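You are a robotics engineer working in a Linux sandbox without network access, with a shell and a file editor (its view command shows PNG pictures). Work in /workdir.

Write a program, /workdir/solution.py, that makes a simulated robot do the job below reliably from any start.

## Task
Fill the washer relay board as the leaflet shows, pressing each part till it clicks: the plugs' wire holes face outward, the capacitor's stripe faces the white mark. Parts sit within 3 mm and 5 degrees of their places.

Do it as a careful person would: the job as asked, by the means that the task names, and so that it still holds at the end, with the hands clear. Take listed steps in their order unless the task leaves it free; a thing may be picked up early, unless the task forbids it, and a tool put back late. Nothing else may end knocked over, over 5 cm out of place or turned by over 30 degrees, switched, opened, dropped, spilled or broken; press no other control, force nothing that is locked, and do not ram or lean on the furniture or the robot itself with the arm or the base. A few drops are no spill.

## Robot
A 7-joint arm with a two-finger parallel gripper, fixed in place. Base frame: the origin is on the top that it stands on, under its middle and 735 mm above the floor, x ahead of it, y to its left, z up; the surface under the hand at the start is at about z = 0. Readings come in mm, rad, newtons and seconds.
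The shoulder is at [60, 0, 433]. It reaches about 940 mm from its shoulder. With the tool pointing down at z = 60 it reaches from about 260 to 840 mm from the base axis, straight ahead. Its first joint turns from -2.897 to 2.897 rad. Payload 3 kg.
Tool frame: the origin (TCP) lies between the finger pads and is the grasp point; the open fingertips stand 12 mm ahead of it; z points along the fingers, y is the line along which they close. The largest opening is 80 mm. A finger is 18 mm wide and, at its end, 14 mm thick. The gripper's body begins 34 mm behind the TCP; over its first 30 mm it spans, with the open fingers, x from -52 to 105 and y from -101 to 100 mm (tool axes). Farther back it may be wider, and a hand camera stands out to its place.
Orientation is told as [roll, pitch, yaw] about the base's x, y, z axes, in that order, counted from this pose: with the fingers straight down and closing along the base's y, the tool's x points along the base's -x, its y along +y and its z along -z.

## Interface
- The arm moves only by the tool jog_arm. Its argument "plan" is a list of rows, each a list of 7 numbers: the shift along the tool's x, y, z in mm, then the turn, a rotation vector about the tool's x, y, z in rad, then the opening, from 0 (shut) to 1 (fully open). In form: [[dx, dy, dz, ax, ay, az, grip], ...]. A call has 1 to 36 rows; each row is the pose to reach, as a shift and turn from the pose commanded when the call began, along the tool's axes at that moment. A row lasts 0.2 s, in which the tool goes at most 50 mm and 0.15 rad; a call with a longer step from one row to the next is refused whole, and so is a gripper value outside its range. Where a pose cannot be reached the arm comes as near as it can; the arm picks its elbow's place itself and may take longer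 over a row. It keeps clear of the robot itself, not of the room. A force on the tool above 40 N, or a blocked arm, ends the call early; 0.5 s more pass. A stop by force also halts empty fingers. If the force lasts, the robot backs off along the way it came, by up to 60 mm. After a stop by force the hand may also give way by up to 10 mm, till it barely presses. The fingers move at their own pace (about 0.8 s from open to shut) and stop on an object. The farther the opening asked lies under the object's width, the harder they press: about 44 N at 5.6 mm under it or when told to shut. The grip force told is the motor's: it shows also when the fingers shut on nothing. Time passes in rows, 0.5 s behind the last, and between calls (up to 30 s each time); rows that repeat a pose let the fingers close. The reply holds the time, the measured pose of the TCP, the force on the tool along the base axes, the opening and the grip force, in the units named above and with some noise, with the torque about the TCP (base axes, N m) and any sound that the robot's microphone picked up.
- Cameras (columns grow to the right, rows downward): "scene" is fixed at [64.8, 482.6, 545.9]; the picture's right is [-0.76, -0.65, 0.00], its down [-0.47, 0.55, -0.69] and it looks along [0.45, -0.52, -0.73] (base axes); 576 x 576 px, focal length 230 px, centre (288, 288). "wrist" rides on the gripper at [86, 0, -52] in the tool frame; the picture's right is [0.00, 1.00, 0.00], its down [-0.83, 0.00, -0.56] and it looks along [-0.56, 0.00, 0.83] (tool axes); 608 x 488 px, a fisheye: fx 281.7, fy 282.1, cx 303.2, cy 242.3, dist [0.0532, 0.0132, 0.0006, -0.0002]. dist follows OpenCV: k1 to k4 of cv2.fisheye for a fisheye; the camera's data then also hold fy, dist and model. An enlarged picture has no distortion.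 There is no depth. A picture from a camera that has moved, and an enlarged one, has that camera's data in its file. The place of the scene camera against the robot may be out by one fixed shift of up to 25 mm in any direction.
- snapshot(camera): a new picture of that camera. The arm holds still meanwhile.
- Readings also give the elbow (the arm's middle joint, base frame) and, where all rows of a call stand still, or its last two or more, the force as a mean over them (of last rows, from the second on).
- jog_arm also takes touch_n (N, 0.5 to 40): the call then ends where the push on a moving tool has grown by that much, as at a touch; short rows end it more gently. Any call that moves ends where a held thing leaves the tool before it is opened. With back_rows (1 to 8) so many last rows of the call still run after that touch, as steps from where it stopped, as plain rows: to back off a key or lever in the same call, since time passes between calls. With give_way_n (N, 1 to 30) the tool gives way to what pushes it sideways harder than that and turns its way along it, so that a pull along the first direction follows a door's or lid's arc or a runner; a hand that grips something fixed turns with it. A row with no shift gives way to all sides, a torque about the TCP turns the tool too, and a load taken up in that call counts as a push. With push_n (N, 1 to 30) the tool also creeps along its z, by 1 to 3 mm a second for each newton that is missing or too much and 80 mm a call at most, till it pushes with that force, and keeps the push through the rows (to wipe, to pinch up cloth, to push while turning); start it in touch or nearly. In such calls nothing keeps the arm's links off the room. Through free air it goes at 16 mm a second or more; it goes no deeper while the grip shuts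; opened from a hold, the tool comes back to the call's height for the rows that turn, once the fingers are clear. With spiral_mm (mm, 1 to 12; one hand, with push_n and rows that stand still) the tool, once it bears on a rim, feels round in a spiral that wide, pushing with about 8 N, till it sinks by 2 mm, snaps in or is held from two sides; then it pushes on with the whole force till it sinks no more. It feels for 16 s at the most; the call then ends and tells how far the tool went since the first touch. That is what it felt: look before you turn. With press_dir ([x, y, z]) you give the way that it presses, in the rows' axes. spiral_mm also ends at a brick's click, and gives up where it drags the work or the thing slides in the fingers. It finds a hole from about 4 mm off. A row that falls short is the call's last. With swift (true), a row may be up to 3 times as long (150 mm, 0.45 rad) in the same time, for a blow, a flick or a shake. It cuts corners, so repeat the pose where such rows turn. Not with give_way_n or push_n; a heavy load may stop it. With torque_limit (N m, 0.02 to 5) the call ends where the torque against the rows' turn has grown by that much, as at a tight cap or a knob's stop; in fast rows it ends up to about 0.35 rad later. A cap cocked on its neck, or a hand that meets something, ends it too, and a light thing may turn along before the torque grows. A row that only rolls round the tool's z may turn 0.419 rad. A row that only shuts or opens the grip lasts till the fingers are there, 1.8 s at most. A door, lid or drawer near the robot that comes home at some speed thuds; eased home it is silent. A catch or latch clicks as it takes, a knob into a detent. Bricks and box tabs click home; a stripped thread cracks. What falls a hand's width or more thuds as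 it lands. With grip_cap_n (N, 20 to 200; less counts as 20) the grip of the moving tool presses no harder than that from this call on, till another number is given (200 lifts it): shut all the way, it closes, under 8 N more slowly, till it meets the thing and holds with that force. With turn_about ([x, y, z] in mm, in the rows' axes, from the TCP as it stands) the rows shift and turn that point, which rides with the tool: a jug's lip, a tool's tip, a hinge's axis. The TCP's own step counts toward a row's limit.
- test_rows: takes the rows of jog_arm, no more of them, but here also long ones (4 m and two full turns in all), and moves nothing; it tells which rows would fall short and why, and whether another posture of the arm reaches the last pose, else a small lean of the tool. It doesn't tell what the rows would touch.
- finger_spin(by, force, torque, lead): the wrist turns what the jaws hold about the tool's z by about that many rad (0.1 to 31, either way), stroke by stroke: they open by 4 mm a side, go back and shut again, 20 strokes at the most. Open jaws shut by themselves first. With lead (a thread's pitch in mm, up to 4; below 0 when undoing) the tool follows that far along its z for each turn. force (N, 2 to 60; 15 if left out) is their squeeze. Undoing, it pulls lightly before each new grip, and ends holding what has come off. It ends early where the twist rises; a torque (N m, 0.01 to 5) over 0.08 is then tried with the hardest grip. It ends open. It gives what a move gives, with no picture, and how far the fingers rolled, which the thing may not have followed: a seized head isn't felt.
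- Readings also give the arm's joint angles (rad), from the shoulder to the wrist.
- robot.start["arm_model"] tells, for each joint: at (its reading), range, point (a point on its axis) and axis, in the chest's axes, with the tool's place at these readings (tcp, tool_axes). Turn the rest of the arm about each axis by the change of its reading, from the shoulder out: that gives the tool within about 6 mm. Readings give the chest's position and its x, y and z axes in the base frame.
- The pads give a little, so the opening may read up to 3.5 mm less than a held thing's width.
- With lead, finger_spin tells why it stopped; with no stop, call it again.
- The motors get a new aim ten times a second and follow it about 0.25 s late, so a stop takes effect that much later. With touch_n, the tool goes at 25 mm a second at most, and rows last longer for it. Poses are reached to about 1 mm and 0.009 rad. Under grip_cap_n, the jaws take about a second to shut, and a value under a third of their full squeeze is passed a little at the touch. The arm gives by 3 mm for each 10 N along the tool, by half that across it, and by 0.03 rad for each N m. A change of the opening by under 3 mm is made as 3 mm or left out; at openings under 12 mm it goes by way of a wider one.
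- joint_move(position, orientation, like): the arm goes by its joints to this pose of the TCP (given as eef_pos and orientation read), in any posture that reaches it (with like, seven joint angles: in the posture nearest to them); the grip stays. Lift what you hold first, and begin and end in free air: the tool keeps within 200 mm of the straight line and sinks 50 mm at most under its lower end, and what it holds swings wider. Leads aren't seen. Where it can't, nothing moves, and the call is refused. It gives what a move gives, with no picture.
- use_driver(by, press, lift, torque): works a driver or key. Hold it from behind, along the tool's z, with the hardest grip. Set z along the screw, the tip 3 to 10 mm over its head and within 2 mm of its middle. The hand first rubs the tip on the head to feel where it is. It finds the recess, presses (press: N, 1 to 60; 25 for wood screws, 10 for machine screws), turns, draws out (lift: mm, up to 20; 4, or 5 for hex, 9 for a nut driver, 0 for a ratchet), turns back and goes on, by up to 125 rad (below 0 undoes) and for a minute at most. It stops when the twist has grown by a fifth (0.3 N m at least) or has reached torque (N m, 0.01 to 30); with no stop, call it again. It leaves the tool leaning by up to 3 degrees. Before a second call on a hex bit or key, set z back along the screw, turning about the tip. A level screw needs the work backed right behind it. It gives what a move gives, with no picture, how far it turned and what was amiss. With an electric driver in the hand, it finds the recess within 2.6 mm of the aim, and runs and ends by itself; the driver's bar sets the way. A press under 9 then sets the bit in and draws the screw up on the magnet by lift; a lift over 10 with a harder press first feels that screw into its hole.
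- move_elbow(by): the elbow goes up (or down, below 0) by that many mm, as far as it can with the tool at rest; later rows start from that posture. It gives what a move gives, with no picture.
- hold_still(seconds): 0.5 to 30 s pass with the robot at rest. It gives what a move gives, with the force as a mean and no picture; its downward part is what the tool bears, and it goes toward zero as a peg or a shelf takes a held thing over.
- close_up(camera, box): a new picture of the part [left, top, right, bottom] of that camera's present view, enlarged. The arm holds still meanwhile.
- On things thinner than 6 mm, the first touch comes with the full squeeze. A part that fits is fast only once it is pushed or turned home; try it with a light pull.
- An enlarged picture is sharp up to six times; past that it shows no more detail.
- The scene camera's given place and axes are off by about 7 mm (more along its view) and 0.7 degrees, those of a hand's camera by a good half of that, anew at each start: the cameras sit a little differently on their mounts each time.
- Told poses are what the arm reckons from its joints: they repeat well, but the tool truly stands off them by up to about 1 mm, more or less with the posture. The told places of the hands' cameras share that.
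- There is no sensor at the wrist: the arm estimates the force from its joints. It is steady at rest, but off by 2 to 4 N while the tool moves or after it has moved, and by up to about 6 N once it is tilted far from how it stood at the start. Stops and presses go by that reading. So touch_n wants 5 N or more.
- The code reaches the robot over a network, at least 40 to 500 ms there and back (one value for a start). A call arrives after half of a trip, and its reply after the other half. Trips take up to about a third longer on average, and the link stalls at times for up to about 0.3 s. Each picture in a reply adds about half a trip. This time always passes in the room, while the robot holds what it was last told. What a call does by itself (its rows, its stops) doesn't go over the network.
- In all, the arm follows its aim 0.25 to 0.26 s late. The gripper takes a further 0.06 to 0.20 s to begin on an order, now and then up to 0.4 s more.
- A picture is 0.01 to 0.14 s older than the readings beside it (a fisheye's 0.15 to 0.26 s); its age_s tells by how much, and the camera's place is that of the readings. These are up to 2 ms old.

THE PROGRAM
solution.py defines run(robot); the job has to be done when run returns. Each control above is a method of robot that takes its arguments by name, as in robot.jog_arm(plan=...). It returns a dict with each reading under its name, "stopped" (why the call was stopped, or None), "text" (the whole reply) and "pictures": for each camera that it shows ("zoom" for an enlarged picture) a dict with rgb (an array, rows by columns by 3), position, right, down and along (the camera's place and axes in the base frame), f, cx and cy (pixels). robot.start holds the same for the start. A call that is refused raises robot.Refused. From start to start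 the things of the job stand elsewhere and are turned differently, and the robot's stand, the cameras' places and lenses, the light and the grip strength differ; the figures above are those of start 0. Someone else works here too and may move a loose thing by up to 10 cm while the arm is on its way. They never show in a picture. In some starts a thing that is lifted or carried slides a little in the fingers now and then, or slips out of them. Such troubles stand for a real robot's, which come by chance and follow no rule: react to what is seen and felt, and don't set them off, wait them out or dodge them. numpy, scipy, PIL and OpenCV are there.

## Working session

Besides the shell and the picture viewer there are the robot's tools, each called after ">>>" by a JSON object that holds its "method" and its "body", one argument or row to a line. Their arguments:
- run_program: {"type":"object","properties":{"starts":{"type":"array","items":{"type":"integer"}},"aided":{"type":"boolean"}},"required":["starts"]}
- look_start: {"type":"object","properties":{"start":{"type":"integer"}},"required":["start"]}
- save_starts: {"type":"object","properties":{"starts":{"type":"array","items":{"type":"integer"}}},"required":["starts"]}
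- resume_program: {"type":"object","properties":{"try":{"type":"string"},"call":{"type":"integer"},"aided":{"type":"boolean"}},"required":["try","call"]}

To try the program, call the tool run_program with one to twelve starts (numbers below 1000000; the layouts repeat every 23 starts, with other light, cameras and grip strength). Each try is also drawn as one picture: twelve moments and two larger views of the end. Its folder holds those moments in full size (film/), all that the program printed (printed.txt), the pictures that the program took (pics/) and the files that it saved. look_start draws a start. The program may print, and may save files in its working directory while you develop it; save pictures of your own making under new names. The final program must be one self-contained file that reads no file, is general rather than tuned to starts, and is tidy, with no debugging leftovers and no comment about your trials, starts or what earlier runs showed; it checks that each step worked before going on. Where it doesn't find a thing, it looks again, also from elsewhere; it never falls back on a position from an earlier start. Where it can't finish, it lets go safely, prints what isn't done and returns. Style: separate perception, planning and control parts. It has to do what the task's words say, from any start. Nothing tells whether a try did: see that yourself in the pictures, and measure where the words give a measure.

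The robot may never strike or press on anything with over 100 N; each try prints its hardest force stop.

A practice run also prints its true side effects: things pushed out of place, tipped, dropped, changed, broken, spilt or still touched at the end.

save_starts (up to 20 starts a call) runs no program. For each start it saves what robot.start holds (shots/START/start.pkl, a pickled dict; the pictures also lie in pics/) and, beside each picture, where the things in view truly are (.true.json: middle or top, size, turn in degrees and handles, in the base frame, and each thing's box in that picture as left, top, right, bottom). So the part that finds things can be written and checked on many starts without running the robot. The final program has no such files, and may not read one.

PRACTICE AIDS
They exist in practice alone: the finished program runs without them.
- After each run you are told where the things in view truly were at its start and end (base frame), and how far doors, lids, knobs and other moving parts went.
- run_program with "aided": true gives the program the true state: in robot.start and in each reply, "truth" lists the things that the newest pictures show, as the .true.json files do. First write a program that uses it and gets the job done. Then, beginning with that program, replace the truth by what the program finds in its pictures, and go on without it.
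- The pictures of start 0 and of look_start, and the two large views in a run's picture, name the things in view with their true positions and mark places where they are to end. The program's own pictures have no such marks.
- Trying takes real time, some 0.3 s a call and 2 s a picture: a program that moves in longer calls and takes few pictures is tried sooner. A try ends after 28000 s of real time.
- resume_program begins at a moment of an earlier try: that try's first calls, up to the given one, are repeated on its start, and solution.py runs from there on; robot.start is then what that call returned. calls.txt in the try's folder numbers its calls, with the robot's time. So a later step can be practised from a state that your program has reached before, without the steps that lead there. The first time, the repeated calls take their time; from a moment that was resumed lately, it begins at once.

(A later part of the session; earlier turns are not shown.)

View /tmp/a.png

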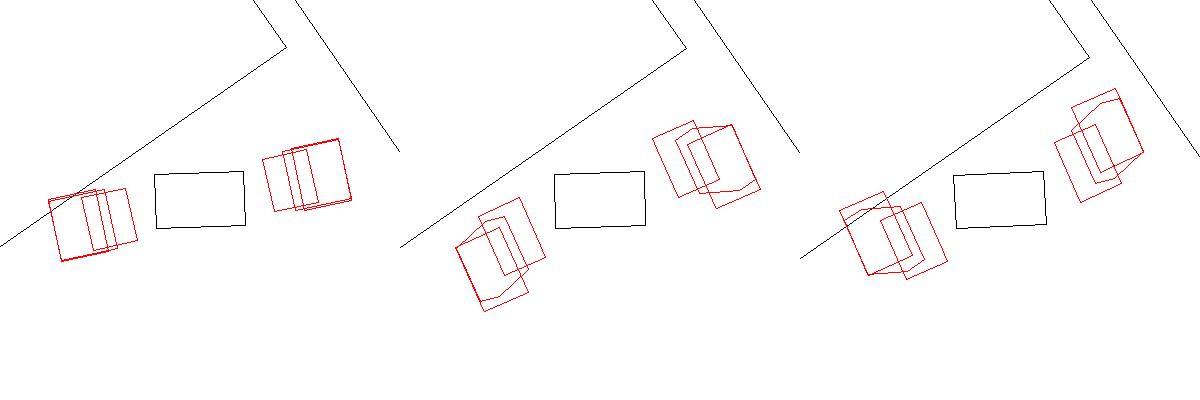

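```bash
cd /workdir && awk '($1>=150 && $1<=372)' runs/018_start161/log.txt | grep -vE "fit_board|orient|face_stripe|^Trouble" | grep -vE "SURE.*d\(-?[01]\.. -?[01]\.. -?[01]\..\)" | head -60 | cut -c1-170; grep -E "buzzer" runs/018_start162/log.txt | awk '$1>1090' | head -12 | cut -c1-200
```

```text
157 read_part white plug v[157] 0.87 (-27.8 298.0 7.5) tilt 90 yaw -136.9 | true white ter d(1.2 0.0 0.5) tilt 90 yaw -137.0 
161 read_part white plug v[157, 161] 0.78 (-27.8 298.2 6.7) tilt 90 yaw -136.9 | true white ter d(1.2 0.2 -0.3) tilt 90 yaw -137.0 [3s]
166 read_part white plug v[157, 161, 166] 0.46 (-27.9 298.4 6.7) tilt 90 yaw -48.7 | true white ter d(1.1 0.4 -0.3) tilt 90 yaw -137.0 [14s]
166 read_part white plug 0.32 
173 read_part buzzer v[173] 0.64 (101.8 347.4 8.1) tilt 93 yaw 138.2 | true round buz d(0.8 -2.6 0.1) tilt 0 yaw -19.0 
182 read_part cube relay v[182] 0.76 (-41.5 281.4 10.5) tilt 83 yaw 2.9 | true white ter d(-12.5 -16.6 3.5) tilt 90 yaw -137.0 
186 read_part cube relay v[182, 186] 0.66 (-40.3 281.7 3.5) tilt 86 yaw -23.3 | true white ter d(-11.3 -16.3 -3.5) tilt 90 yaw -137.0 
190 read_part cube relay v[182, 186, 190] 0.54 (-38.6 284.4 5.2) tilt 90 yaw -45.4 | true white ter d(-9.6 -13.6 -1.8) tilt 90 yaw -137.0 [11s]
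196 read_part cube relay v[182, 186, 190, 196] 0.49 (-41.8 287.0 4.0) tilt 89 yaw 132.8 | true white ter d(-12.8 -11.0 -3.0) tilt 90 yaw -137.0 [11s]
200 read_part cube relay v[182, 186, 190, 196, 200] 0.52 (-41.0 284.8 6.3) tilt 93 yaw 141.9 | true white ter d(-12.0 -13.2 -0.7) tilt 90 yaw -137.0 [10s]
200 plan_slide [(335, 0, 20, '0'), (-315, -80, 100, '38')] grief 9.1 [22s]
200 plan_move == - white plug NONE [11s]
200 plan_move == - cube relay SET tilt 0>0 open 36 to (318 304 15) 
205 relocate cube relay 0.60 d(1.2 -2.4 -0.0) 3.7 
207     jog_arm {'touch_n': 9.0} [-10.0, 330.3, 25.1] F [-1.0, 1.6, 2.3] w 35.5 row 8: the force on the tool changed by as much as was asked  
209     jog_arm {'touch_n': 20} [-9.6, 330.1, 95.9] F [0.2, 0.9, -2.6] w 35.5   
213 measure_board stroke-> (-0,0,0.0)
217 read_part cube relay v[217] 0.61 (-9.8 333.9 11.7) tilt 180 yaw -61.7 | true cube rela d(0.2 1.9 0.7) tilt 180 yaw -154.0 
223 read_part cube relay v[217, 223] 0.58 (-7.3 333.0 11.5) tilt 180 yaw 25.5 | true cube rela d(2.7 1.0 0.5) tilt 180 yaw -154.0 
226 read_part cube relay v[217, 223, 226] 0.48 SURE (2.3 326.5 22.8) tilt 37 yaw -74.9 | true cube rela d(12.3 -5.5 11.8) tilt 180 yaw -154.0 [8s]
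226 plan_slide [(70, -80, 30, '0')] grief 9.1 [13s]
226 plan_move == - buzzer SET tilt 14>14 open 30 to (233 346 21) 
233 relocate buzzer 0.67 d(0.1 0.5 -0.0) 0.0 
240 locate_held buzzer 0.69 d(-0.9 0.0 0.2)(-0.0 0.9 -0.0) | true cube rela d(80.2 40.1 41.4) tilt 90 yaw 158.0 
242     jog_arm {'touch_n': 6} [232.7, 345.8, 21.0] F [1.3, 1.7, 3.9] w 14.1 row 7: the force on the tool changed by as much as was asked  
248 read_part buzzer v[248] 0.80 (232.7 346.4 8.0) tilt 0 yaw -3.9 | true cube rela d(79.7 40.4 0.0) tilt 90 yaw 158.0 
254 read_part buzzer v[248, 254] 0.80 SURE (233.0 346.1 8.0) tilt 0 yaw -3.6 | true cube rela d(80.0 40.1 -0.0) tilt 90 yaw 158.0 
254 plan_slide [(70, -80, 30, '0')] grief 9.1 [14s]
262     jog_arm {'touch_n': 37.0} [256.2, -24.8, 15.8] F [-6.5, -7.7, 0.9] w 0.0   
264     jog_arm {'touch_n': 20} [251.3, -30.1, 71.2] F [0.2, 2.5, -2.3] w 0.0   
267 measure_board stroke-> (-1,23,3.4)
270 read_part cube relay v[270] 0.57 (-7.3 332.4 11.3) tilt 90 yaw 40.0 | true cube rela d(2.7 0.4 0.3) tilt 180 yaw -154.0 
275 read_part cube relay v[270, 275] 0.73 SURE (-10.0 332.0 8.7) tilt 180 yaw 27.0 | true cube rela d(0.0 -0.0 -2.3) tilt 180 yaw -154.0 
278 read_part white plug v[278] 0.87 (-27.0 297.7 7.4) tilt 90 yaw -136.6 | true white ter d(2.0 -0.3 0.4) tilt 90 yaw -137.0 
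284 read_part white plug v[278, 284] 0.58 (-27.8 297.4 6.0) tilt 90 yaw -46.9 | true white ter d(1.2 -0.6 -1.0) tilt 90 yaw -137.0 [4s]
293 read_part cube relay v[293] 0.68 (-40.0 277.7 7.2) tilt 85 yaw 45.9 | true white ter d(-11.0 -20.3 0.2) tilt 90 yaw -137.0 
299 read_part cube relay v[293, 299] 0.42 (-40.8 279.2 12.7) tilt 13 yaw 44.2 | true white ter d(-11.8 -18.8 5.7) tilt 90 yaw -137.0 [9s]
299 read_part cube relay v[299] 0.40 (-40.8 287.1 7.0) tilt 84 yaw 130.7 | true white ter d(-11.8 -10.9 0.0) tilt 90 yaw -137.0 
305 read_part cube relay v[293, 299, 305] 0.54 (-38.1 282.7 6.2) tilt 92 yaw -46.5 | true white ter d(-9.1 -15.3 -0.8) tilt 90 yaw -137.0 [10s]
308 read_part cube relay v[293, 299, 305, 308] 0.49 SURE (-35.6 279.7 3.9) tilt 90 yaw 144.3 | true white ter d(-6.6 -18.3 -3.1) tilt 90 yaw -137.0 [14s]
314 read_part red plug v[314] 0.82 (451.0 -208.7 6.5) tilt 90 yaw -80.7 | true red termi d(-0.0 -0.7 -0.5) tilt 90 yaw -64.0 
317 plan_slide [] grief 8.0 [9s]
317 plan_move == C1 capacitor SET tilt 0>0 open 44 to (382 283 14) 
321 relocate capacitor 0.23 d(3.9 0.8 -0.0) 7.3 
322     jog_arm {'touch_n': 20} [412.2, 43.9, 73.5] F [0.8, 2.5, -0.9] w 43.7   
330 measure_board stroke-> (-1,24,3.5)
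333 read_part capacitor 0.20 
339 read_part capacitor 0.22 [15s]
339 read_part capacitor 0.16 
339 plan_slide [] grief 10.6 [9s]
354 scan capaci:0.69(285 21) capaci:0.55(307 107) capaci:0.73(289 20) capaci:0.77(437 69) capaci:0.56(316 49) capaci:0.72(289 20) capaci:0.63(274 137)
360 read_part capacitor v[360] 0.75 (436.9 69.1 8.9) tilt 90 yaw 52.2 | true can capac d(43.9 51.1 -9.1) tilt 90 yaw 61.0 
365 read_part capacitor v[360, 365] 0.78 SURE (436.9 69.3 8.9) tilt 90 yaw 52.3 | true can capac d(43.9 51.3 -9.1) tilt 90 yaw 61.0 [4s]
365 plan_move == C1 capacitor NONE [4s]
365 plan_move == - capacitor NONE 
366     jog_arm {'touch_n': 20} [402.0, 68.6, 144.6] F [1.7, 1.2, -0.6] w 43.7   
371 measure_board stroke-> (-1,23,3.5)
1094 read_part buzzer v[1089, 1094] 0.45 (100.0 287.6 15.3) tilt 131 yaw 124.5 | true cube rela d(-76.0 -87.4 -4.7) tilt 0 yaw 125.0 [4s]
1094 read_part buzzer 0.33 
1100 read_part buzzer v[1100] 0.60 (65.1 439.8 7.8) tilt 93 yaw 136.2 | true white ter d(52.1 30.8 0.8) tilt 90 yaw -114.0 
1103 read_part buzzer v[1100, 1103] 0.41 (56.3 436.3 7.1) tilt 124 yaw 35.3 | true white ter d(43.3 27.3 0.1) tilt 90 yaw -114.0 [5s]
1103 read_part buzzer 0.40 
1109 read_part buzzer 0.39 [5s]
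1109 read_part buzzer v[1109] 0.42 (65.3 440.2 8.0) tilt 90 yaw 124.7 | true white ter d(52.3 31.2 1.0) tilt 90 yaw -114.0 
1115 read_part buzzer v[1115] 0.48 (23.6 391.3 8.1) tilt 90 yaw 124.4 | true white ter d(10.6 -17.7 1.1) tilt 90 yaw -114.0 
1121 read_part buzzer 0.39 [6s]
1121 read_part buzzer v[1121] 0.52 (17.5 403.0 6.9) tilt 96 yaw 63.0 | true white ter d(4.5 -6.0 -0.1) tilt 90 yaw -114.0 
1125 read_part buzzer v[1121, 1125] 0.44 (24.7 416.7 9.7) tilt 99 yaw 63.1 | true white ter d(11.7 7.7 2.7) tilt 90 yaw -114.0 [5s]
1125 read_part buzzer v[1125] 0.60 (13.4 406.8 7.8) tilt 162 yaw 1.4 | true white ter d(0.4 -2.2 0.8) tilt 90 yaw -114.0 
```

```bash
cd /workdir && wc -l src/*.py && ls dev runs | head -100
```

```text
   132 src/a_geometry.py
   109 src/b_robot.py
    72 src/c_job.py
   266 src/d_views.py
   122 src/e_board.py
   242 src/f_parts.py
   149 src/g_marks.py
    49 src/h_spots.py
   106 src/i_clutter.py
   202 src/p_motion.py
   178 src/q_scene.py
   284 src/r_moves.py
   173 src/s_slides.py
   120 src/t_arm.py
   231 src/u_observer.py
   208 src/v_hand.py
   112 src/w_job.py
  2755 total
dev:
base.py
collect.py
data.py
dev2.py
ed.py
exp1.py
exp2.py
fitboard.py
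fitboard2.py
layouts.py
lib.py
m1.py
mkheaps.py
mkscenes.py
mont.py
montc.py
run_collect.py
sum.sh
t_board.py
t_dims.py
t_locate.py
t_plan.py
t_slide.py
tab3.py
trace.py

runs:
002_start1
004_start22
005_start22
006_start21
007_start22
008_start22
009_start113
009_start114
010_start100
010_start101
010_start102
010_start92
010_start93
010_start94
010_start95
010_start96
010_start97
010_start98
010_start99
011_start103
011_start104
011_start105
011_start106
011_start107
011_start108
011_start109
011_start110
011_start111
011_start112
011_start113
012_start110
013_start100
014_start100
015_start120
015_start133
016_start120
016_start133
017_start138
017_start139
017_start140
017_start141
017_start159
017_start160
018_start161
018_start162
018_start164
018_start165
018_start168
018_start171
018_start174
018_start177
018_start181
018_start182
```

```bash
cd /workdir && cat src/a_geometry.py src/b_robot.py src/c_job.py
```

```text
"""Fills the washer relay board: finds the parts, stands them up and presses them into their sockets.

Lengths are in mm, angles in rad, forces in N. A pose is a 4 x 4 matrix in the base frame.
"""
import functools
import heapq
import itertools
from dataclasses import dataclass, field

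import cv2
import numpy as np
from scipy import ndimage, optimize
from scipy.spatial.transform import Rotation

# ======================================================================================
# Geometry
# ======================================================================================

X, Y, Z = np.eye(3)
DEG = np.pi / 180
TOOL_DOWN = np.diag([-1.0, 1.0, -1.0])


def pose(rotation=None, position=(0, 0, 0)):
    matrix = np.eye(4)
    if rotation is not None:
        matrix[:3, :3] = rotation
    matrix[:3, 3] = position
    return matrix


def turn(vector):
    """The rotation matrix of a rotation vector."""
    return cv2.Rodrigues(np.asarray(vector, float))[0]


def turn_vector(rotation):
    return Rotation.from_matrix(rotation).as_rotvec()


def turn_between(start, end):
    """The shortest rotation that takes one unit vector to another."""
    axis = np.cross(start, end)
    return turn(unit(axis) * np.arctan2(np.linalg.norm(axis), start @ end))


def flat_pose(x, y, yaw, z=0.0):
    return pose(turn(Z * yaw), (x, y, z))


def yaw_of(matrix):
    return np.arctan2(matrix[1, 0], matrix[0, 0])


def inverse(matrix):
    return pose(matrix[:3, :3].T, -matrix[:3, :3].T @ matrix[:3, 3])


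def apply(matrix, points):
    return np.asarray(points, float) @ matrix[:3, :3].T + matrix[:3, 3]


def shifted(matrix, shift):
    return pose(matrix[:3, :3], matrix[:3, 3] + shift)


def between(start, end, share):
    """The pose that lies this share of the way from start to end."""
    rotation = start[:3, :3] @ turn(turn_vector(start[:3, :3].T @ end[:3, :3]) * share)
    return pose(rotation, start[:3, 3] + (end[:3, 3] - start[:3, 3]) * share)


def gap(first, second):
    """Distance and angle between two poses."""
    cosine = (np.trace(first[:3, :3].T @ second[:3, :3]) - 1) / 2
    return np.linalg.norm(first[:3, 3] - second[:3, 3]), np.arccos(np.clip(cosine, -1, 1))


def unit(vector):
    vector = np.asarray(vector, float)
    return vector / np.maximum(np.linalg.norm(vector, axis=-1, keepdims=True), 1e-9)


def wrap(angle, period=2 * np.pi):
    return (angle + period / 2) % period - period / 2


def grid(*axes):
    return np.stack(np.meshgrid(*axes, indexing="ij"), -1).reshape(-1, len(axes))


def spaced(low, high, step):
    return np.linspace(low, high, max(2, int(np.ceil((high - low) / step)) + 1))


@dataclass
class Box:
    frame: np.ndarray
    half: np.ndarray

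    @staticmethod
    def spanning(low, high):
        low, high = np.array(low, float), np.array(high, float)
        return Box(pose(None, (low + high) / 2), np.abs(high - low) / 2)

    def placed(self, matrix):
        return Box(matrix @ self.frame, self.half)

    def grown(self, margin):
        return Box(self.frame, self.half + margin)

    def corners(self):
        return apply(self.frame, grid(*[(-1, 1)] * 3) * self.half)

    def skin(self, step):
        """Points that cover the surface."""
        points = grid(*[spaced(-h, h, step) for h in self.half])
        return apply(self.frame, points[(np.abs(points) > self.half - 1e-6).any(1)])

    def distance(self, points):
        """Signed distance of points, below zero inside."""
        beyond = np.abs((points - self.frame[:3, 3]) @ self.frame[:3, :3]) - self.half
        return np.linalg.norm(np.maximum(beyond, 0), axis=-1) + np.minimum(beyond.max(-1), 0)

    def hides(self, points, eye):
        """Whether the box stands between the eye and each point."""
        start = (eye - self.frame[:3, 3]) @ self.frame[:3, :3]
        rays = (points - eye) @ self.frame[:3, :3] + 1e-9
        near, far = (-self.half - start) / rays, (self.half - start) / rays
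        enter, leave = np.minimum(near, far).max(-1), np.maximum(near, far).min(-1)
        return (enter < leave) & (enter < 1) & (leave > 0)


# ======================================================================================
# The robot's own shape and kinematics
# ======================================================================================

SHOULDER = np.array([60.0, 0.0, 433.0])
LINKS = [(0, 0, 0), (0, 0, -90), (0, 316, 90), (82.5, 0, 90), (-82.5, 384, -90), (0, 0, 90), (88, 0, 90)]
JOINT_SIGN = np.array([1, 1, 1, -1, 1, -1, 1])
JOINT_ZERO = np.array([0, 0, 0, 0, 0, np.pi, np.pi / 4])
JOINT_LOW = np.array([-2.862, -1.728, -2.862, 0.105, -2.862, -0.576, -3.648])
JOINT_HIGH = np.array([2.862, 1.728, 2.862, 3.037, 2.862, 3.124, 2.077])
FLANGE_TO_TOOL = flat_pose(0, 0, 3 * np.pi / 4, 207)

FULL_OPENING = 80.0
FINGERTIP = 12.0
FINGER_THICKNESS = 15.0
STAND = Box.spanning((-190, -127, 70), (151, 211, 100))
PEDESTAL = Box.spanning((-106, -106, 0), (106, 106, 72))
COLUMN = Box.spanning((-95, -85, 100), (132, 85, 240))
POLE = Box.spanning((-185, 135, 100), (-115, 205, 1500))
BASE_BOXES = [STAND, PEDESTAL, COLUMN, POLE]

HAND_BODY = [
    Box.spanning((-20, -102, -50), (20, 102, -34)),
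    Box.spanning((-26, -104, -75), (26, 104, -50)),
    Box.spanning((-32, -104, -104), (32, 104, -75)),
    Box.spanning((-52, -16, -80), (-28, 16, -44)),
    Box(pose(turn(Y * -0.597), (92, 0, -65)), np.array([11.5, 14, 11.5])),
    Box(pose(turn(Y * -0.42), (56, 0, -83)), np.array([32, 6, 5])),
    Box.spanning((-44, -44, -160), (44, 44, -104)),
    Box.spanning((-32, -94, -150), (32, 104, -104)),
]

# Balls that cover the arm: the link that carries each, its place on that link, its radius.
ARM_BALLS = [
    (2, (0, 0, -130), 66), (2, (0, 0, -60), 66), (2, (40, 20, -10), 66), (3, (0, 0, 45), 62), (3, (0, 0, -45), 62),
    (4, (0, 0, -290), 66), (4, (0, 10, -220), 64), (4, (0, 55, -140), 48), (4, (0, 75, -70), 45),
    (4, (0, 60, 0), 62), (5, (0, 0, 0), 56), (5, (88, 25, 0), 54), (5, (88, -25, 0), 50),
]


def finger_boxes(opening):
    """The two fingers, each as pad, slanted shank and root, in the tool frame."""
    boxes = []
    for side in (-1, 1):
        inner = side * opening / 2
        boxes += [
            Box.spanning((-9, inner, -5.5), (9, inner + side * FINGER_THICKNESS, FINGERTIP)),
            Box(pose(turn(X * side * 0.6), (0, inner + side * 16.5, -14)), np.array([10, 4, 11])),
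            Box.spanning((-10.5, inner + side * 10, -34), (10.5, inner + side * 26, -21)),
        ]
    return boxes


def link_step(index, angle):
    """The pose of a link on the one before it, for an array of angles of its joint."""
    reach, rise, twist = LINKS[index]
    ca, sa, c, s = np.cos(twist * DEG), np.sin(twist * DEG), np.cos(angle), np.sin(angle)
    one, zero = np.ones_like(c), np.zeros_like(c)
    rows = [[c, -s, zero, reach * one], [s * ca, c * ca, -sa * one, -rise * sa * one],
            [s * sa, c * sa, ca * one, rise * ca * one], [zero, zero, zero, one]]
    return np.moveaxis(np.array(rows), (0, 1), (-2, -1))


def link_poses(joints):
    """The poses of the seven links and of the tool, for one set of joint readings or many."""
    angles = np.asarray(joints) * JOINT_SIGN + JOINT_ZERO
    frames, frame = [], pose(None, SHOULDER)
    for index in range(7):
        frame = frame @ link_step(index, angles[..., index])
        frames.append(frame)
    return frames + [frame @ FLANGE_TO_TOOL]


def arm_balls(joints):
    frames = link_poses(joints)
    centres = [frames[link][..., :3, :3] @ np.array(place, float) + frames[link][..., :3, 3]
               for link, place, _ in ARM_BALLS]
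    return np.stack(centres, -2), np.array([radius for _, _, radius in ARM_BALLS], float)


def postures(tool):
    """Sets of joint readings that reach a tool pose, sampled over the last joint."""
    last = np.arange(JOINT_LOW[6] + 0.02, JOINT_HIGH[6], 0.05) + JOINT_ZERO[6]
    wrist = tool @ inverse(FLANGE_TO_TOOL) @ np.linalg.inv(link_step(6, last))
    span = wrist[:, :3, 3] - SHOULDER
    upper, fore, offset = LINKS[2][1], LINKS[4][1], LINKS[3][0]
    a, b = upper * fore - offset ** 2, -offset * (upper + fore)
    cosine = ((span ** 2).sum(1) - upper ** 2 - fore ** 2 - 2 * offset ** 2) / (2 * np.hypot(a, b))
    elbow = np.arctan2(b, a) - np.arccos(np.clip(cosine, -1, 1))
    across = offset * (np.cos(elbow) - 1) + upper * np.sin(elbow)
    along = fore - offset * np.sin(elbow) + upper * np.cos(elbow)
    seen = np.einsum("nji,nj->ni", wrist[:, :3, :3], span)
    sine = seen[:, 2] / np.where(np.abs(across) < 1e-6, 1e-6, across)
    possible = (np.abs(cosine) < 1) & (np.abs(sine) < 1)
    found = []
    for roll in (np.arcsin(np.clip(sine, -1, 1)), np.pi - np.arcsin(np.clip(sine, -1, 1))):
        bend = np.arctan2(along, across * np.cos(roll)) - np.arctan2(seen[:, 1], seen[:, 0])
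        forearm = link_step(3, elbow) @ link_step(4, roll) @ link_step(5, bend)
        ball = wrist[:, :3, :3] @ forearm[:, :3, :3].transpose(0, 2, 1)
        for sign in (1, -1):
            angles = np.stack([np.arctan2(sign * ball[:, 1, 2], sign * ball[:, 0, 2]),
                               sign * np.arccos(np.clip(ball[:, 2, 2], -1, 1)),
                               np.arctan2(sign * ball[:, 2, 1], -sign * ball[:, 2, 0]), elbow, roll, bend, last], 1)
            middle = (JOINT_LOW + JOINT_HIGH) / 2
            found.append((middle + wrap((angles - JOINT_ZERO) * JOINT_SIGN - middle))[possible])
    found = np.concatenate(found)
    return found[((found > JOINT_LOW) & (found < JOINT_HIGH)).all(1)]



# ======================================================================================
# The job: the parts, the board and the leaflet's steps
# ======================================================================================

@dataclass(frozen=True)
class Kind:
    """A kind of part. Its x is its long side, its z points up when it is fitted, its front looks along -y.

    A keyed part has to face the right way; the others may also be fitted turned round.
    """
    name: str
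    size: tuple
    colour: str
    round: bool = False
    keyed: bool = False
    pins: float = 0.0

    @property
    def half(self):
        return np.array(self.size) / 2

    @property
    def box(self):
        """The room that the part takes, pins included, about the middle of its body."""
        return Box.spanning(-self.half - Z * self.pins, self.half)


TRANSFORMER = Kind("transformer", (32, 27, 24), "orange", pins=2)
CAPACITOR = Kind("capacitor", (18, 18, 30), "blue", round=True, keyed=True)
HEAT_SINK = Kind("heat sink", (28, 16, 26), "metal")
HEATER_RELAY = Kind("heater relay", (28, 13, 20), "yellow", pins=2)
CUBE_RELAY = Kind("cube relay", (19, 15, 19), "black", pins=2)
BUZZER = Kind("buzzer", (16, 16, 16), "black", round=True)
FUSE = Kind("fuse carrier", (25, 11, 16), "green", pins=2)
RED_PLUG = Kind("red plug", (13, 13, 19), "red", keyed=True)
WHITE_PLUG = Kind("white plug", (18, 13, 19), "white", keyed=True)
BLUE_PLUG = Kind("blue plug", (23, 13, 19), "blue", keyed=True)


@dataclass(frozen=True)
class Socket:
    """A socket of the board. The board's x runs along its rows, its y away from the edge with the plugs."""
    name: str
    kind: Kind
    x: float
    y: float
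    step: int

    @property
    def seat(self):
        """The pose of the fitted part on the board: wire holes and stripe look along -y."""
        return pose(None, (self.x, self.y, SOCKET_FLOOR + self.kind.pins + self.kind.half[2]))


SOCKETS = [
    Socket("C1", CAPACITOR, -20, 38, 2), Socket("T1", TRANSFORMER, -68, 36, 2),
    Socket("K4", HEATER_RELAY, 73, 38, 3), Socket("HS", HEAT_SINK, 24, 38, 3),
    Socket("K1", CUBE_RELAY, -66, -2, 4), Socket("K2", CUBE_RELAY, -21, -2, 4), Socket("K3", CUBE_RELAY, 24, -2, 4),
    Socket("F1", FUSE, -70, -42, 5), Socket("BZ", BUZZER, 72, -2, 5),
    Socket("J3", BLUE_PLUG, 69, -42, 6), Socket("J2", WHITE_PLUG, 20, -42, 6), Socket("J1", RED_PLUG, -24, -42, 6),
]
KINDS = list(dict.fromkeys(socket.kind for socket in SOCKETS))

# Heights over the bench, and the fixture in the board's axes.
BOARD_TOP, SOCKET_FLOOR, SOCKET_TOP = 20.4, 22.0, 27.0
SOCKET_WALL, SOCKET_PLAY = 2.9, 0.6
PLATE = Box.spanning((-335, -80, 0), (335, 80, 9))
PLATE_TOP = 9.0
FRAME = Box.spanning((-108.5, -68.5, 0), (108.5, 68.5, 26))
FRAME_TOP, RIM_WIDTH = 26.0, 8.0
```

```bash
cd /workdir && cat src/d_views.py src/e_board.py
```

```text
# ======================================================================================
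# Perception: pictures, and fitting wire models to them
# ======================================================================================

CAMERA_MOUNT = pose(turn(Y * -0.5974) @ turn(Z * np.pi / 2), (86.4, 0, -51.8))
HAND_BLUR = 2.5
# For each colour its hue and that hue's half width in degrees, and its least saturation.
HUES = {"orange": (22, 8, 0.36), "yellow": (49, 7, 0.4), "green": (137, 25, 0.17), "red": (-3, 13, 0.3),
        "blue": (226, 13, 0.3)}


def nudge(change):
    """The pose of a small shift and turn, given as six numbers."""
    return pose(turn(change[3:6]), change[:3])


class Lens:
    """What all pictures of the hand's camera share: the error of its mount and its colour cast."""

    def __init__(self):
        self.error = np.zeros(6)
        self.balance = np.ones(3, np.float32)


class View:
    """One picture of the hand's camera, with the hand as it stood."""

    def __init__(self, picture, lens, tool, opening):
        self.rgb, self.lens, self.tool, self.opening = np.asarray(picture["rgb"]), lens, tool, opening
        axes = np.column_stack([picture[name] for name in ("right", "down", "along")])
        self.told = pose(Rotation.from_matrix(axes).as_matrix(), picture["position"])
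        self.focal = np.array([picture["f"], picture.get("fy", picture["f"])], float)
        self.centre = np.array([picture["cx"], picture["cy"]], float)
        self.bend = picture.get("dist") if "fish" in str(picture.get("model")) else None

    @property
    def camera(self):
        return self.told @ nudge(self.lens.error)

    @property
    def eye(self):
        return self.camera[:3, 3]

    def pixels(self, points, camera=None):
        seen = apply(inverse(self.camera if camera is None else camera), points)
        if self.bend is None:
            return seen[..., :2] / np.maximum(seen[..., 2:], 1e-3) * self.focal + self.centre
        angle = np.arctan2(np.linalg.norm(seen[..., :2], axis=-1, keepdims=True), seen[..., 2:])
        radius = angle * (1 + sum(k * angle ** (2 * n + 2) for n, k in enumerate(self.bend)))
        return unit(seen[..., :2]) * radius * self.focal + self.centre

    def scale(self, point):
        """Pixels to a millimetre at a point."""
        offset = point - self.told[:3, 3]
        return self.focal[0] / (max(offset @ self.told[:3, 2], 20) if self.bend is None else np.linalg.norm(offset))

    def covers(self, pixels, border=2):
        inside = ((pixels > border) & (pixels < np.array(self.rgb.shape[1::-1]) - 1 - border)).all(-1)
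        return inside if self.bend is None else inside & (np.linalg.norm(pixels - self.centre, axis=-1) < 322)

    def shows(self, points, screens=()):
        """Whether points lie in the picture with neither the hand, the robot nor a screen before them."""
        shown, eye = self.covers(self.pixels(points)), self.eye
        hand = [box.grown(HAND_BLUR).placed(self.tool) for box in finger_boxes(self.opening) + HAND_BODY[:1]]
        for box in [*hand, *BASE_BOXES, *screens]:
            shown &= ~box.hides(points, eye)
        return shown

    def layer(self, name):
        """The picture as "tones", whose contrast counts alike in light and shade, as "hues", in which shadows
        and creases have no edges, or as its likeness to a named colour."""
        if name == "tones":
            return cv2.GaussianBlur(np.log(self.rgb.astype(np.float32) + 24), (0, 0), 0.8)
        if name == "hues":
            return cv2.GaussianBlur(tints(self.rgb), (0, 0), 1.2)
        return likeness(cv2.GaussianBlur(self.rgb * self.lens.balance, (0, 0), 1.0), name)[..., None]

    def colours(self, points):
        """The colours seen at points, freed from the camera's cast."""
        return sample(self.rgb, self.pixels(points)).astype(np.float32) * self.lens.balance


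def tints(colours):
    """Red and blue against green, on a logarithmic scale: a colour without its brightness."""
    tones = np.log(np.asarray(colours, np.float32) + 8)
    return tones[..., ::2] - tones[..., 1:2]


def ramp(values, zero, one):
    return np.clip((values - zero) / (one - zero), 0, 1)


def likeness(image, colour):
    """How much each pixel of a balanced picture looks like a colour, from 0 to 1."""
    hue, saturation, value = cv2.split(cv2.cvtColor(image / np.float32(255), cv2.COLOR_RGB2HSV))
    if colour in HUES:
        middle, width, palest = HUES[colour]
        return (ramp(np.abs(wrap(hue - middle, 360)), width + 2, width - 2) * ramp(saturation, palest - 0.05, palest + 0.05)
                * ramp(value, 0.04, 0.08))
    light = value / np.percentile(value[::4, ::4], 75)
    warmth = (image[..., 0] - image[..., 2]) / (255 * value + 8)
    if colour == "black":
        return np.maximum(ramp(light, 0.42, 0.25), ramp(np.abs(warmth), 0.12, 0.06) * ramp(light, 0.95, 0.55))
    return ramp(warmth, -0.02, 0.04) * ramp(saturation, 0.3, 0.2) * ramp(light, 0.3, 0.55)


def sample(image, pixels):
    flat = np.asarray(pixels, np.float32).reshape(-1, 2)
    padded = np.zeros((-(-len(flat) // 1024) * 1024 or 1024, 2), np.float32)
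    padded[:len(flat)] = flat
    values = cv2.remap(image, padded.reshape(-1, 1024, 2), None, cv2.INTER_LINEAR, borderMode=cv2.BORDER_REPLICATE)
    return values.reshape(len(padded), -1)[:len(flat)].reshape(*np.shape(pixels)[:-1], *image.shape[2:])


@dataclass
class Wire:
    """Points on the edges of a body, each with the edge's direction and the normals of its two faces."""
    points: np.ndarray
    tangents: np.ndarray
    normals: np.ndarray
    smooth: np.ndarray

    @staticmethod
    def joined(wires):
        return Wire(*map(np.concatenate, zip(*(vars(wire).values() for wire in wires))))

    @staticmethod
    def line(start, end, normals, step, smooth=False):
        count = max(1, round(np.linalg.norm(end - start) / step))
        points = start + (end - start) * ((np.arange(count) + 0.5) / count)[:, None]
        return Wire(points, np.tile(unit(end - start), (count, 1)), np.tile(normals, (count, 1, 1)),
                    np.full(count, smooth))

    @staticmethod
    def prism(outline, low, high, step):
        """A convex outline, anticlockwise, drawn up from one height to another."""
        corners = np.column_stack([outline, np.zeros(len(outline))])
        sides = unit(np.cross(np.roll(corners, -1, 0) - corners, Z))
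        wires = []
        for start, end, side, before in zip(corners, np.roll(corners, -1, 0), sides, np.roll(sides, 1, 0)):
            wires += [Wire.line(start + Z * high, end + Z * high, (side, Z), step),
                      Wire.line(start + Z * low, end + Z * low, (side, -Z), step),
                      Wire.line(start + Z * low, start + Z * high, (side, before), step, side @ before > 0.9)]
        return Wire.joined(wires)

    @staticmethod
    def drawn(outline, height, step):
        """An outline that lies on a level face."""
        corners = np.column_stack([outline, np.full(len(outline), height)])
        return Wire.joined([Wire.line(a, b, (Z, Z), step) for a, b in zip(corners, np.roll(corners, -1, 0))])

    def only(self, chosen):
        return Wire(*(values[chosen] for values in vars(self).values()))

    def placed(self, matrix):
        return Wire(apply(matrix, self.points), self.tangents @ matrix[:3, :3].T, self.normals @ matrix[:3, :3].T,
                    self.smooth)

    def facing(self, eye):
        """Which points can be seen from the eye, and which of them lie on the body's outline."""
        front = np.einsum("nki,ni->nk", self.normals, unit(eye - self.points)) > 0
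        outline = front[:, 0] != front[:, 1]
        return outline | (front[:, 0] & ~self.smooth), outline


def rectangle(length, width):
    return np.array([(1, 1), (-1, 1), (-1, -1), (1, -1)]) * (length / 2, width / 2)


def circle(diameter, corners=36):
    angles = np.arange(corners) * 2 * np.pi / corners
    return np.column_stack([np.cos(angles), np.sin(angles)]) * diameter / 2


def edge_profiles(view, wire, reach, camera, layer):
    """Pixels and picture normals of a placed wire, and the contrast at steps along each normal."""
    pixels = view.pixels(wire.points, camera)
    along = unit(view.pixels(wire.points + 0.2 * wire.tangents, camera) - pixels)
    across = along[:, ::-1] * (1, -1)
    scale = view.scale(wire.points.mean(0))
    step = max(0.5, 0.12 * scale)
    offsets = np.arange(-int(reach * scale / step) - 3, int(reach * scale / step) + 4) * step
    places = pixels[:, None] + across[:, None] * offsets[:, None]
    along = along[:, None] * max(1, 0.4 * scale)
    tones = sum(sample(view.layer(layer), places + along * shift) for shift in (-1, 0, 1)) / 3
    return pixels, across, offsets[2:-2], np.linalg.norm(tones[:, 4:] - tones[:, :-4], axis=-1)


def nearest_edges(view, wire, reach, camera, layer):
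    """For each point of a placed wire, the pixel of the likeliest edge, the normal there and a weight."""
    pixels, across, offsets, contrast = edge_profiles(view, wire, reach, camera, layer)
    peaks = (contrast[:, 1:-1] >= contrast[:, :-2]) & (contrast[:, 1:-1] > contrast[:, 2:])
    merit = peaks * np.sqrt(contrast[:, 1:-1]) * np.exp(-0.7 * (offsets[1:-1] / offsets[-1]) ** 2)
    best, rows = merit.argmax(1) + 1, np.arange(len(pixels))
    before, peak, after = (contrast[rows, best + k] for k in (-1, 0, 1))
    finer = np.clip((after - before) / (2 * (2 * peak - before - after) + 1e-6), -0.5, 0.5)
    found = pixels + across * (offsets[best] + finer * (offsets[1] - offsets[0]))[:, None]
    return found, across, peaks.any(1) * np.clip((peak - 0.04) / 0.16, 0, 1)


def fit_wire(views, wire_for, arrange, values, leeway, reaches, layer="tones"):
    """Adjusts values till a wire model lies on the edges in the pictures.

    wire_for(view, place) gives the points of the model to use, and arrange(values, index) the poses of the
    model and of the camera for a view. Values leave zero by about their leeway. Gives the values, and the
    share of the model's points that lie on an edge.
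    """
    values, leeway = np.array(values, float), np.array(leeway, float)
    steps = np.diag(np.minimum(leeway, 1) * 1e-3)
    agreement = 0.0
    for reach in reaches:
        slopes, misses, weights = [], [], []
        for index, view in enumerate(views):
            place, camera = arrange(values, index)
            wire = wire_for(view, place)
            if len(wire.points) < 8:
                continue
            found, across, weight = nearest_edges(view, wire.placed(place), reach, camera, layer)
            across = across / view.scale(apply(place, wire.points.mean(0)))

            def miss(trial):
                model, eye = arrange(trial, index)
                return ((found - view.pixels(apply(model, wire.points), eye)) * across).sum(1)

            misses.append(miss(values))
            slopes.append(np.column_stack([(misses[-1] - miss(values + step)) / step.sum() for step in steps]))
            weights.append(weight)
        if not misses:
            break
        slope, left, weight = np.concatenate(slopes), np.concatenate(misses), np.concatenate(weights)
        change = np.zeros(len(values))
        for spread in (0.6, 0.4, 0.3):
            trust = weight / (1 + ((left - slope @ change) / (spread * reach)) ** 2) ** 2
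            change = np.linalg.solve(slope.T @ (slope * trust[:, None]) + np.diag(leeway ** -2),
                                     slope.T @ (trust * left) - values / leeway ** 2)
        values += change
        agreement = np.mean(np.minimum(2 * weight, 1) * np.exp(-((left - slope @ change) / 0.45) ** 2))
    return values, agreement


def visible_wire(wire, screens=(), outline=False):
    """A chooser of those points of a wire, or of its outline, that a view shows."""
    def choose(view, place):
        placed = wire.placed(place)
        return wire.only(placed.facing(view.eye)[outline] & view.shows(placed.points, screens))
    return choose


def shifted_pixels(view, points, shifts):
    """The pixels of points under each of many small shifts."""
    pixels = view.pixels(points)
    slopes = (view.pixels(points + np.eye(3)[:, None]) - pixels).reshape(3, -1)
    return (pixels.ravel() + shifts @ slopes).reshape(len(shifts), -1, 2).astype(np.float32)


def edge_merits(view, wire, shifts, blur, layer):
    """How well a placed wire lies within a blur of the picture's edges under each shift, from 0 to 1."""
    wire = wire.only(slice(None, None, max(1, len(wire.points) // 200)))
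    across = unit(view.pixels(wire.points + 0.2 * wire.tangents) - view.pixels(wire.points))[:, ::-1] * (1, -1)
    side = (across * max(1.0, blur * view.scale(wire.points.mean(0)))).astype(np.float32)
    places = shifted_pixels(view, wire.points, shifts)
    step = sample(view.layer(layer), places + side) - sample(view.layer(layer), places - side)
    return (np.minimum(np.einsum("snc,snc->sn", step, step) / 0.36, 1) ** 0.25).mean(1)


# ======================================================================================
# Perception: the board
# ======================================================================================

def outline_of(kind, margin=0.0):
    length, width = 2 * (kind.half[:2] + margin)
    return circle(length) if kind.round else rectangle(length, width)


def socket_wire(socket):
    tight = 0.3 if socket.kind.round else 0.0
    walls = Wire.prism(outline_of(socket.kind, SOCKET_WALL - tight), BOARD_TOP, SOCKET_TOP, 1.6)
    mouth = Wire.drawn(outline_of(socket.kind, SOCKET_PLAY - tight), SOCKET_TOP, 1.6)
    return Wire.joined([walls, mouth]).placed(flat_pose(socket.x, socket.y, 0))


BOARD_WIRE = Wire.joined([socket_wire(socket) for socket in SOCKETS]
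                         + [Wire.drawn(rectangle(*2 * (FRAME.half[:2] - inset)), FRAME_TOP, 5) for inset in (0, RIM_WIDTH)])
SOCKET_TINTS = {"F1": (-0.7, -0.4), "J1": (1.0, 0.1), "J3": (-0.4, 0.6)}
BOARD_TINT, PLATE_TINT = (0.3, -0.9), (-0.15, 0.15)


def ground_points(frame, half_x, half_y, step, height):
    """A level grid of points round a frame's origin, as rows along y and columns along x."""
    xs, ys = np.meshgrid(np.arange(-half_x, half_x + 1e-6, step), np.arange(-half_y, half_y + 1e-6, step))
    return apply(frame, np.stack([xs, ys, np.full_like(xs, height)], -1))


def board_pattern(points):
    """The tints of the empty board and of its surroundings at points in its axes, and where they are known."""
    x, y = np.abs(points[..., 0]), np.abs(points[..., 1])
    pattern = np.zeros((*x.shape, 2), np.float32)
    pattern[(x > FRAME.half[0]) | (y > FRAME.half[1])] = PLATE_TINT
    pattern[(x < FRAME.half[0] - RIM_WIDTH) & (y < FRAME.half[1] - RIM_WIDTH)] = BOARD_TINT
    for socket in SOCKETS:
        inside = (np.abs(points[..., :2] - (socket.x, socket.y)) < socket.kind.half[:2] + SOCKET_WALL).all(-1)
        pattern[inside] = SOCKET_TINTS.get(socket.name, (0, 0))
    return pattern, (x < 175) & (y < PLATE.half[1])


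def spot_board(view, around, reach, step=4.0):
    """Rough poses of the board near a place, by its colours; the likeliest comes first."""
    ground = ground_points(pose(None, (*around[:2], 0)), reach + 196, reach + 196, step, SOCKET_FLOOR)
    shown = view.shows(ground).astype(np.float32)[..., None]
    seen = np.clip(tints(view.colours(ground)), -1.1, 1.1) * shown

    def sums(image, pattern):
        return cv2.matchTemplate(image.astype(np.float32), pattern.astype(np.float32), cv2.TM_CCORR)

    found = []
    for yaw in np.arange(0, 360, 4) * DEG:
        pattern, known = board_pattern(ground_points(flat_pose(0, 0, -yaw), 196, 196, step, 0))
        pattern = (pattern - pattern[known].mean(0)) * known[..., None]
        count = sums(shown, known) + 1
        means = [sums(seen[..., channel], known) / count for channel in (0, 1)]
        spread = sums((seen ** 2).sum(-1), known) - count * (means[0] ** 2 + means[1] ** 2)
        match = sums(seen, pattern) - sum(means[channel] * sums(shown, pattern[..., channel]) for channel in (0, 1))
        match /= np.sqrt((np.maximum(spread, 0) + 0.02 * known.sum()) * (pattern ** 2).sum())
        row, column = np.unravel_index(match.argmax(), match.shape)
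        found.append((match.max(), flat_pose(*ground[row + len(pattern) // 2, column + len(pattern) // 2, :2], yaw)))
    distinct = []
    for _, place in sorted(found, key=lambda entry: -entry[0]):
        if all(gap(place, other)[0] > 40 or gap(place, other)[1] > 1 for other in distinct):
            distinct.append(place)
    return distinct[:4]


def fit_board(view, guess, screens=(), reach=16.0, swing=4 * DEG):
    """The board's pose as one picture shows it, and the share of its edges that were found."""
    outlines = visible_wire(BOARD_WIRE, screens, outline=True)
    wire = outlines(view, guess)
    if len(wire.points) < 60:
        return guess, 0.0
    turned = [guess @ flat_pose(0, 0, angle) for angle in np.arange(-swing, swing + 1e-6, 2 * DEG)]
    shifts = grid(*[spaced(-reach, reach, 2.0)] * 2, [0])
    merits = np.array([edge_merits(view, wire.placed(place), shifts, 2.0, "hues") for place in turned])
    which_turn, which_shift = np.unravel_index(merits.argmax(), merits.shape)
    start = shifted(turned[which_turn], shifts[which_shift] + Z * SOCKET_TOP)

    def arrange(values, _):
        return start @ nudge(values) @ pose(None, -Z * SOCKET_TOP), view.camera

    leeway = (5, 5, 5, 0.02, 0.02, 0.03)
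    change, _ = fit_wire([view], outlines, arrange, np.zeros(6), leeway, (5, 4, 3, 2), "hues")
    change, agreement = fit_wire([view], visible_wire(BOARD_WIRE, screens), arrange, change, leeway, (1.4, 1, 0.8, 0.8))
    return arrange(change, 0)[0], agreement


def level(view, board):
    """The level pose at the board's true height that looks like a fitted one."""
    middle = apply(board, Z * SOCKET_TOP)
    ray = middle - view.eye
    return flat_pose(*(middle + ray * (SOCKET_TOP - middle[2]) / ray[2])[:2], yaw_of(board))


def calibrate(views, boards):
    """The error of the camera's mount and the board's pose that explain the poses fitted in several pictures."""
    marks = grid((-70, 70), (-42, 38), [SOCKET_TOP])
    seen = [view.pixels(apply(board, marks)) for view, board in zip(views, boards)]
    start = level(views[0], boards[0])

    def misses(values):
        board = start @ nudge(values[6:])
        rows = [(view.pixels(apply(board, marks), view.told @ nudge(values[:6])) - pixels).ravel()
                / view.scale(board[:3, 3]) / 0.5 for view, pixels in zip(views, seen)]
        return np.concatenate([*rows, values / (4, 4, 4, 0.008, 0.008, 0.008, 50, 50, 0.5, 0.002, 0.002, 1)])

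    values = optimize.least_squares(misses, np.zeros(12), x_scale=(1, 1, 1, 0.005, 0.005, 0.005) * 2).x
    board = start @ nudge(values[6:])
    return values[:6], flat_pose(*board[:2, 3], yaw_of(board)), np.abs(misses(values)[:-12]).max() * 0.5


def colour_balance(views, board):
    """Factors for red, green and blue that make the grey sockets' rims grey."""
    rims = apply(board, np.concatenate([
        Wire.drawn(outline_of(socket.kind, 1.8), SOCKET_TOP, 2).points + (socket.x, socket.y, 0)
        for socket in SOCKETS if socket.y > -20]))
    colours = np.concatenate([sample(view.rgb, view.pixels(rims[view.shows(rims)])) for view in views])
    red, blue = np.exp(-np.median(tints(colours[colours.max(1) < 250]), 0))
    return np.array([red, 1, blue], np.float32)
```

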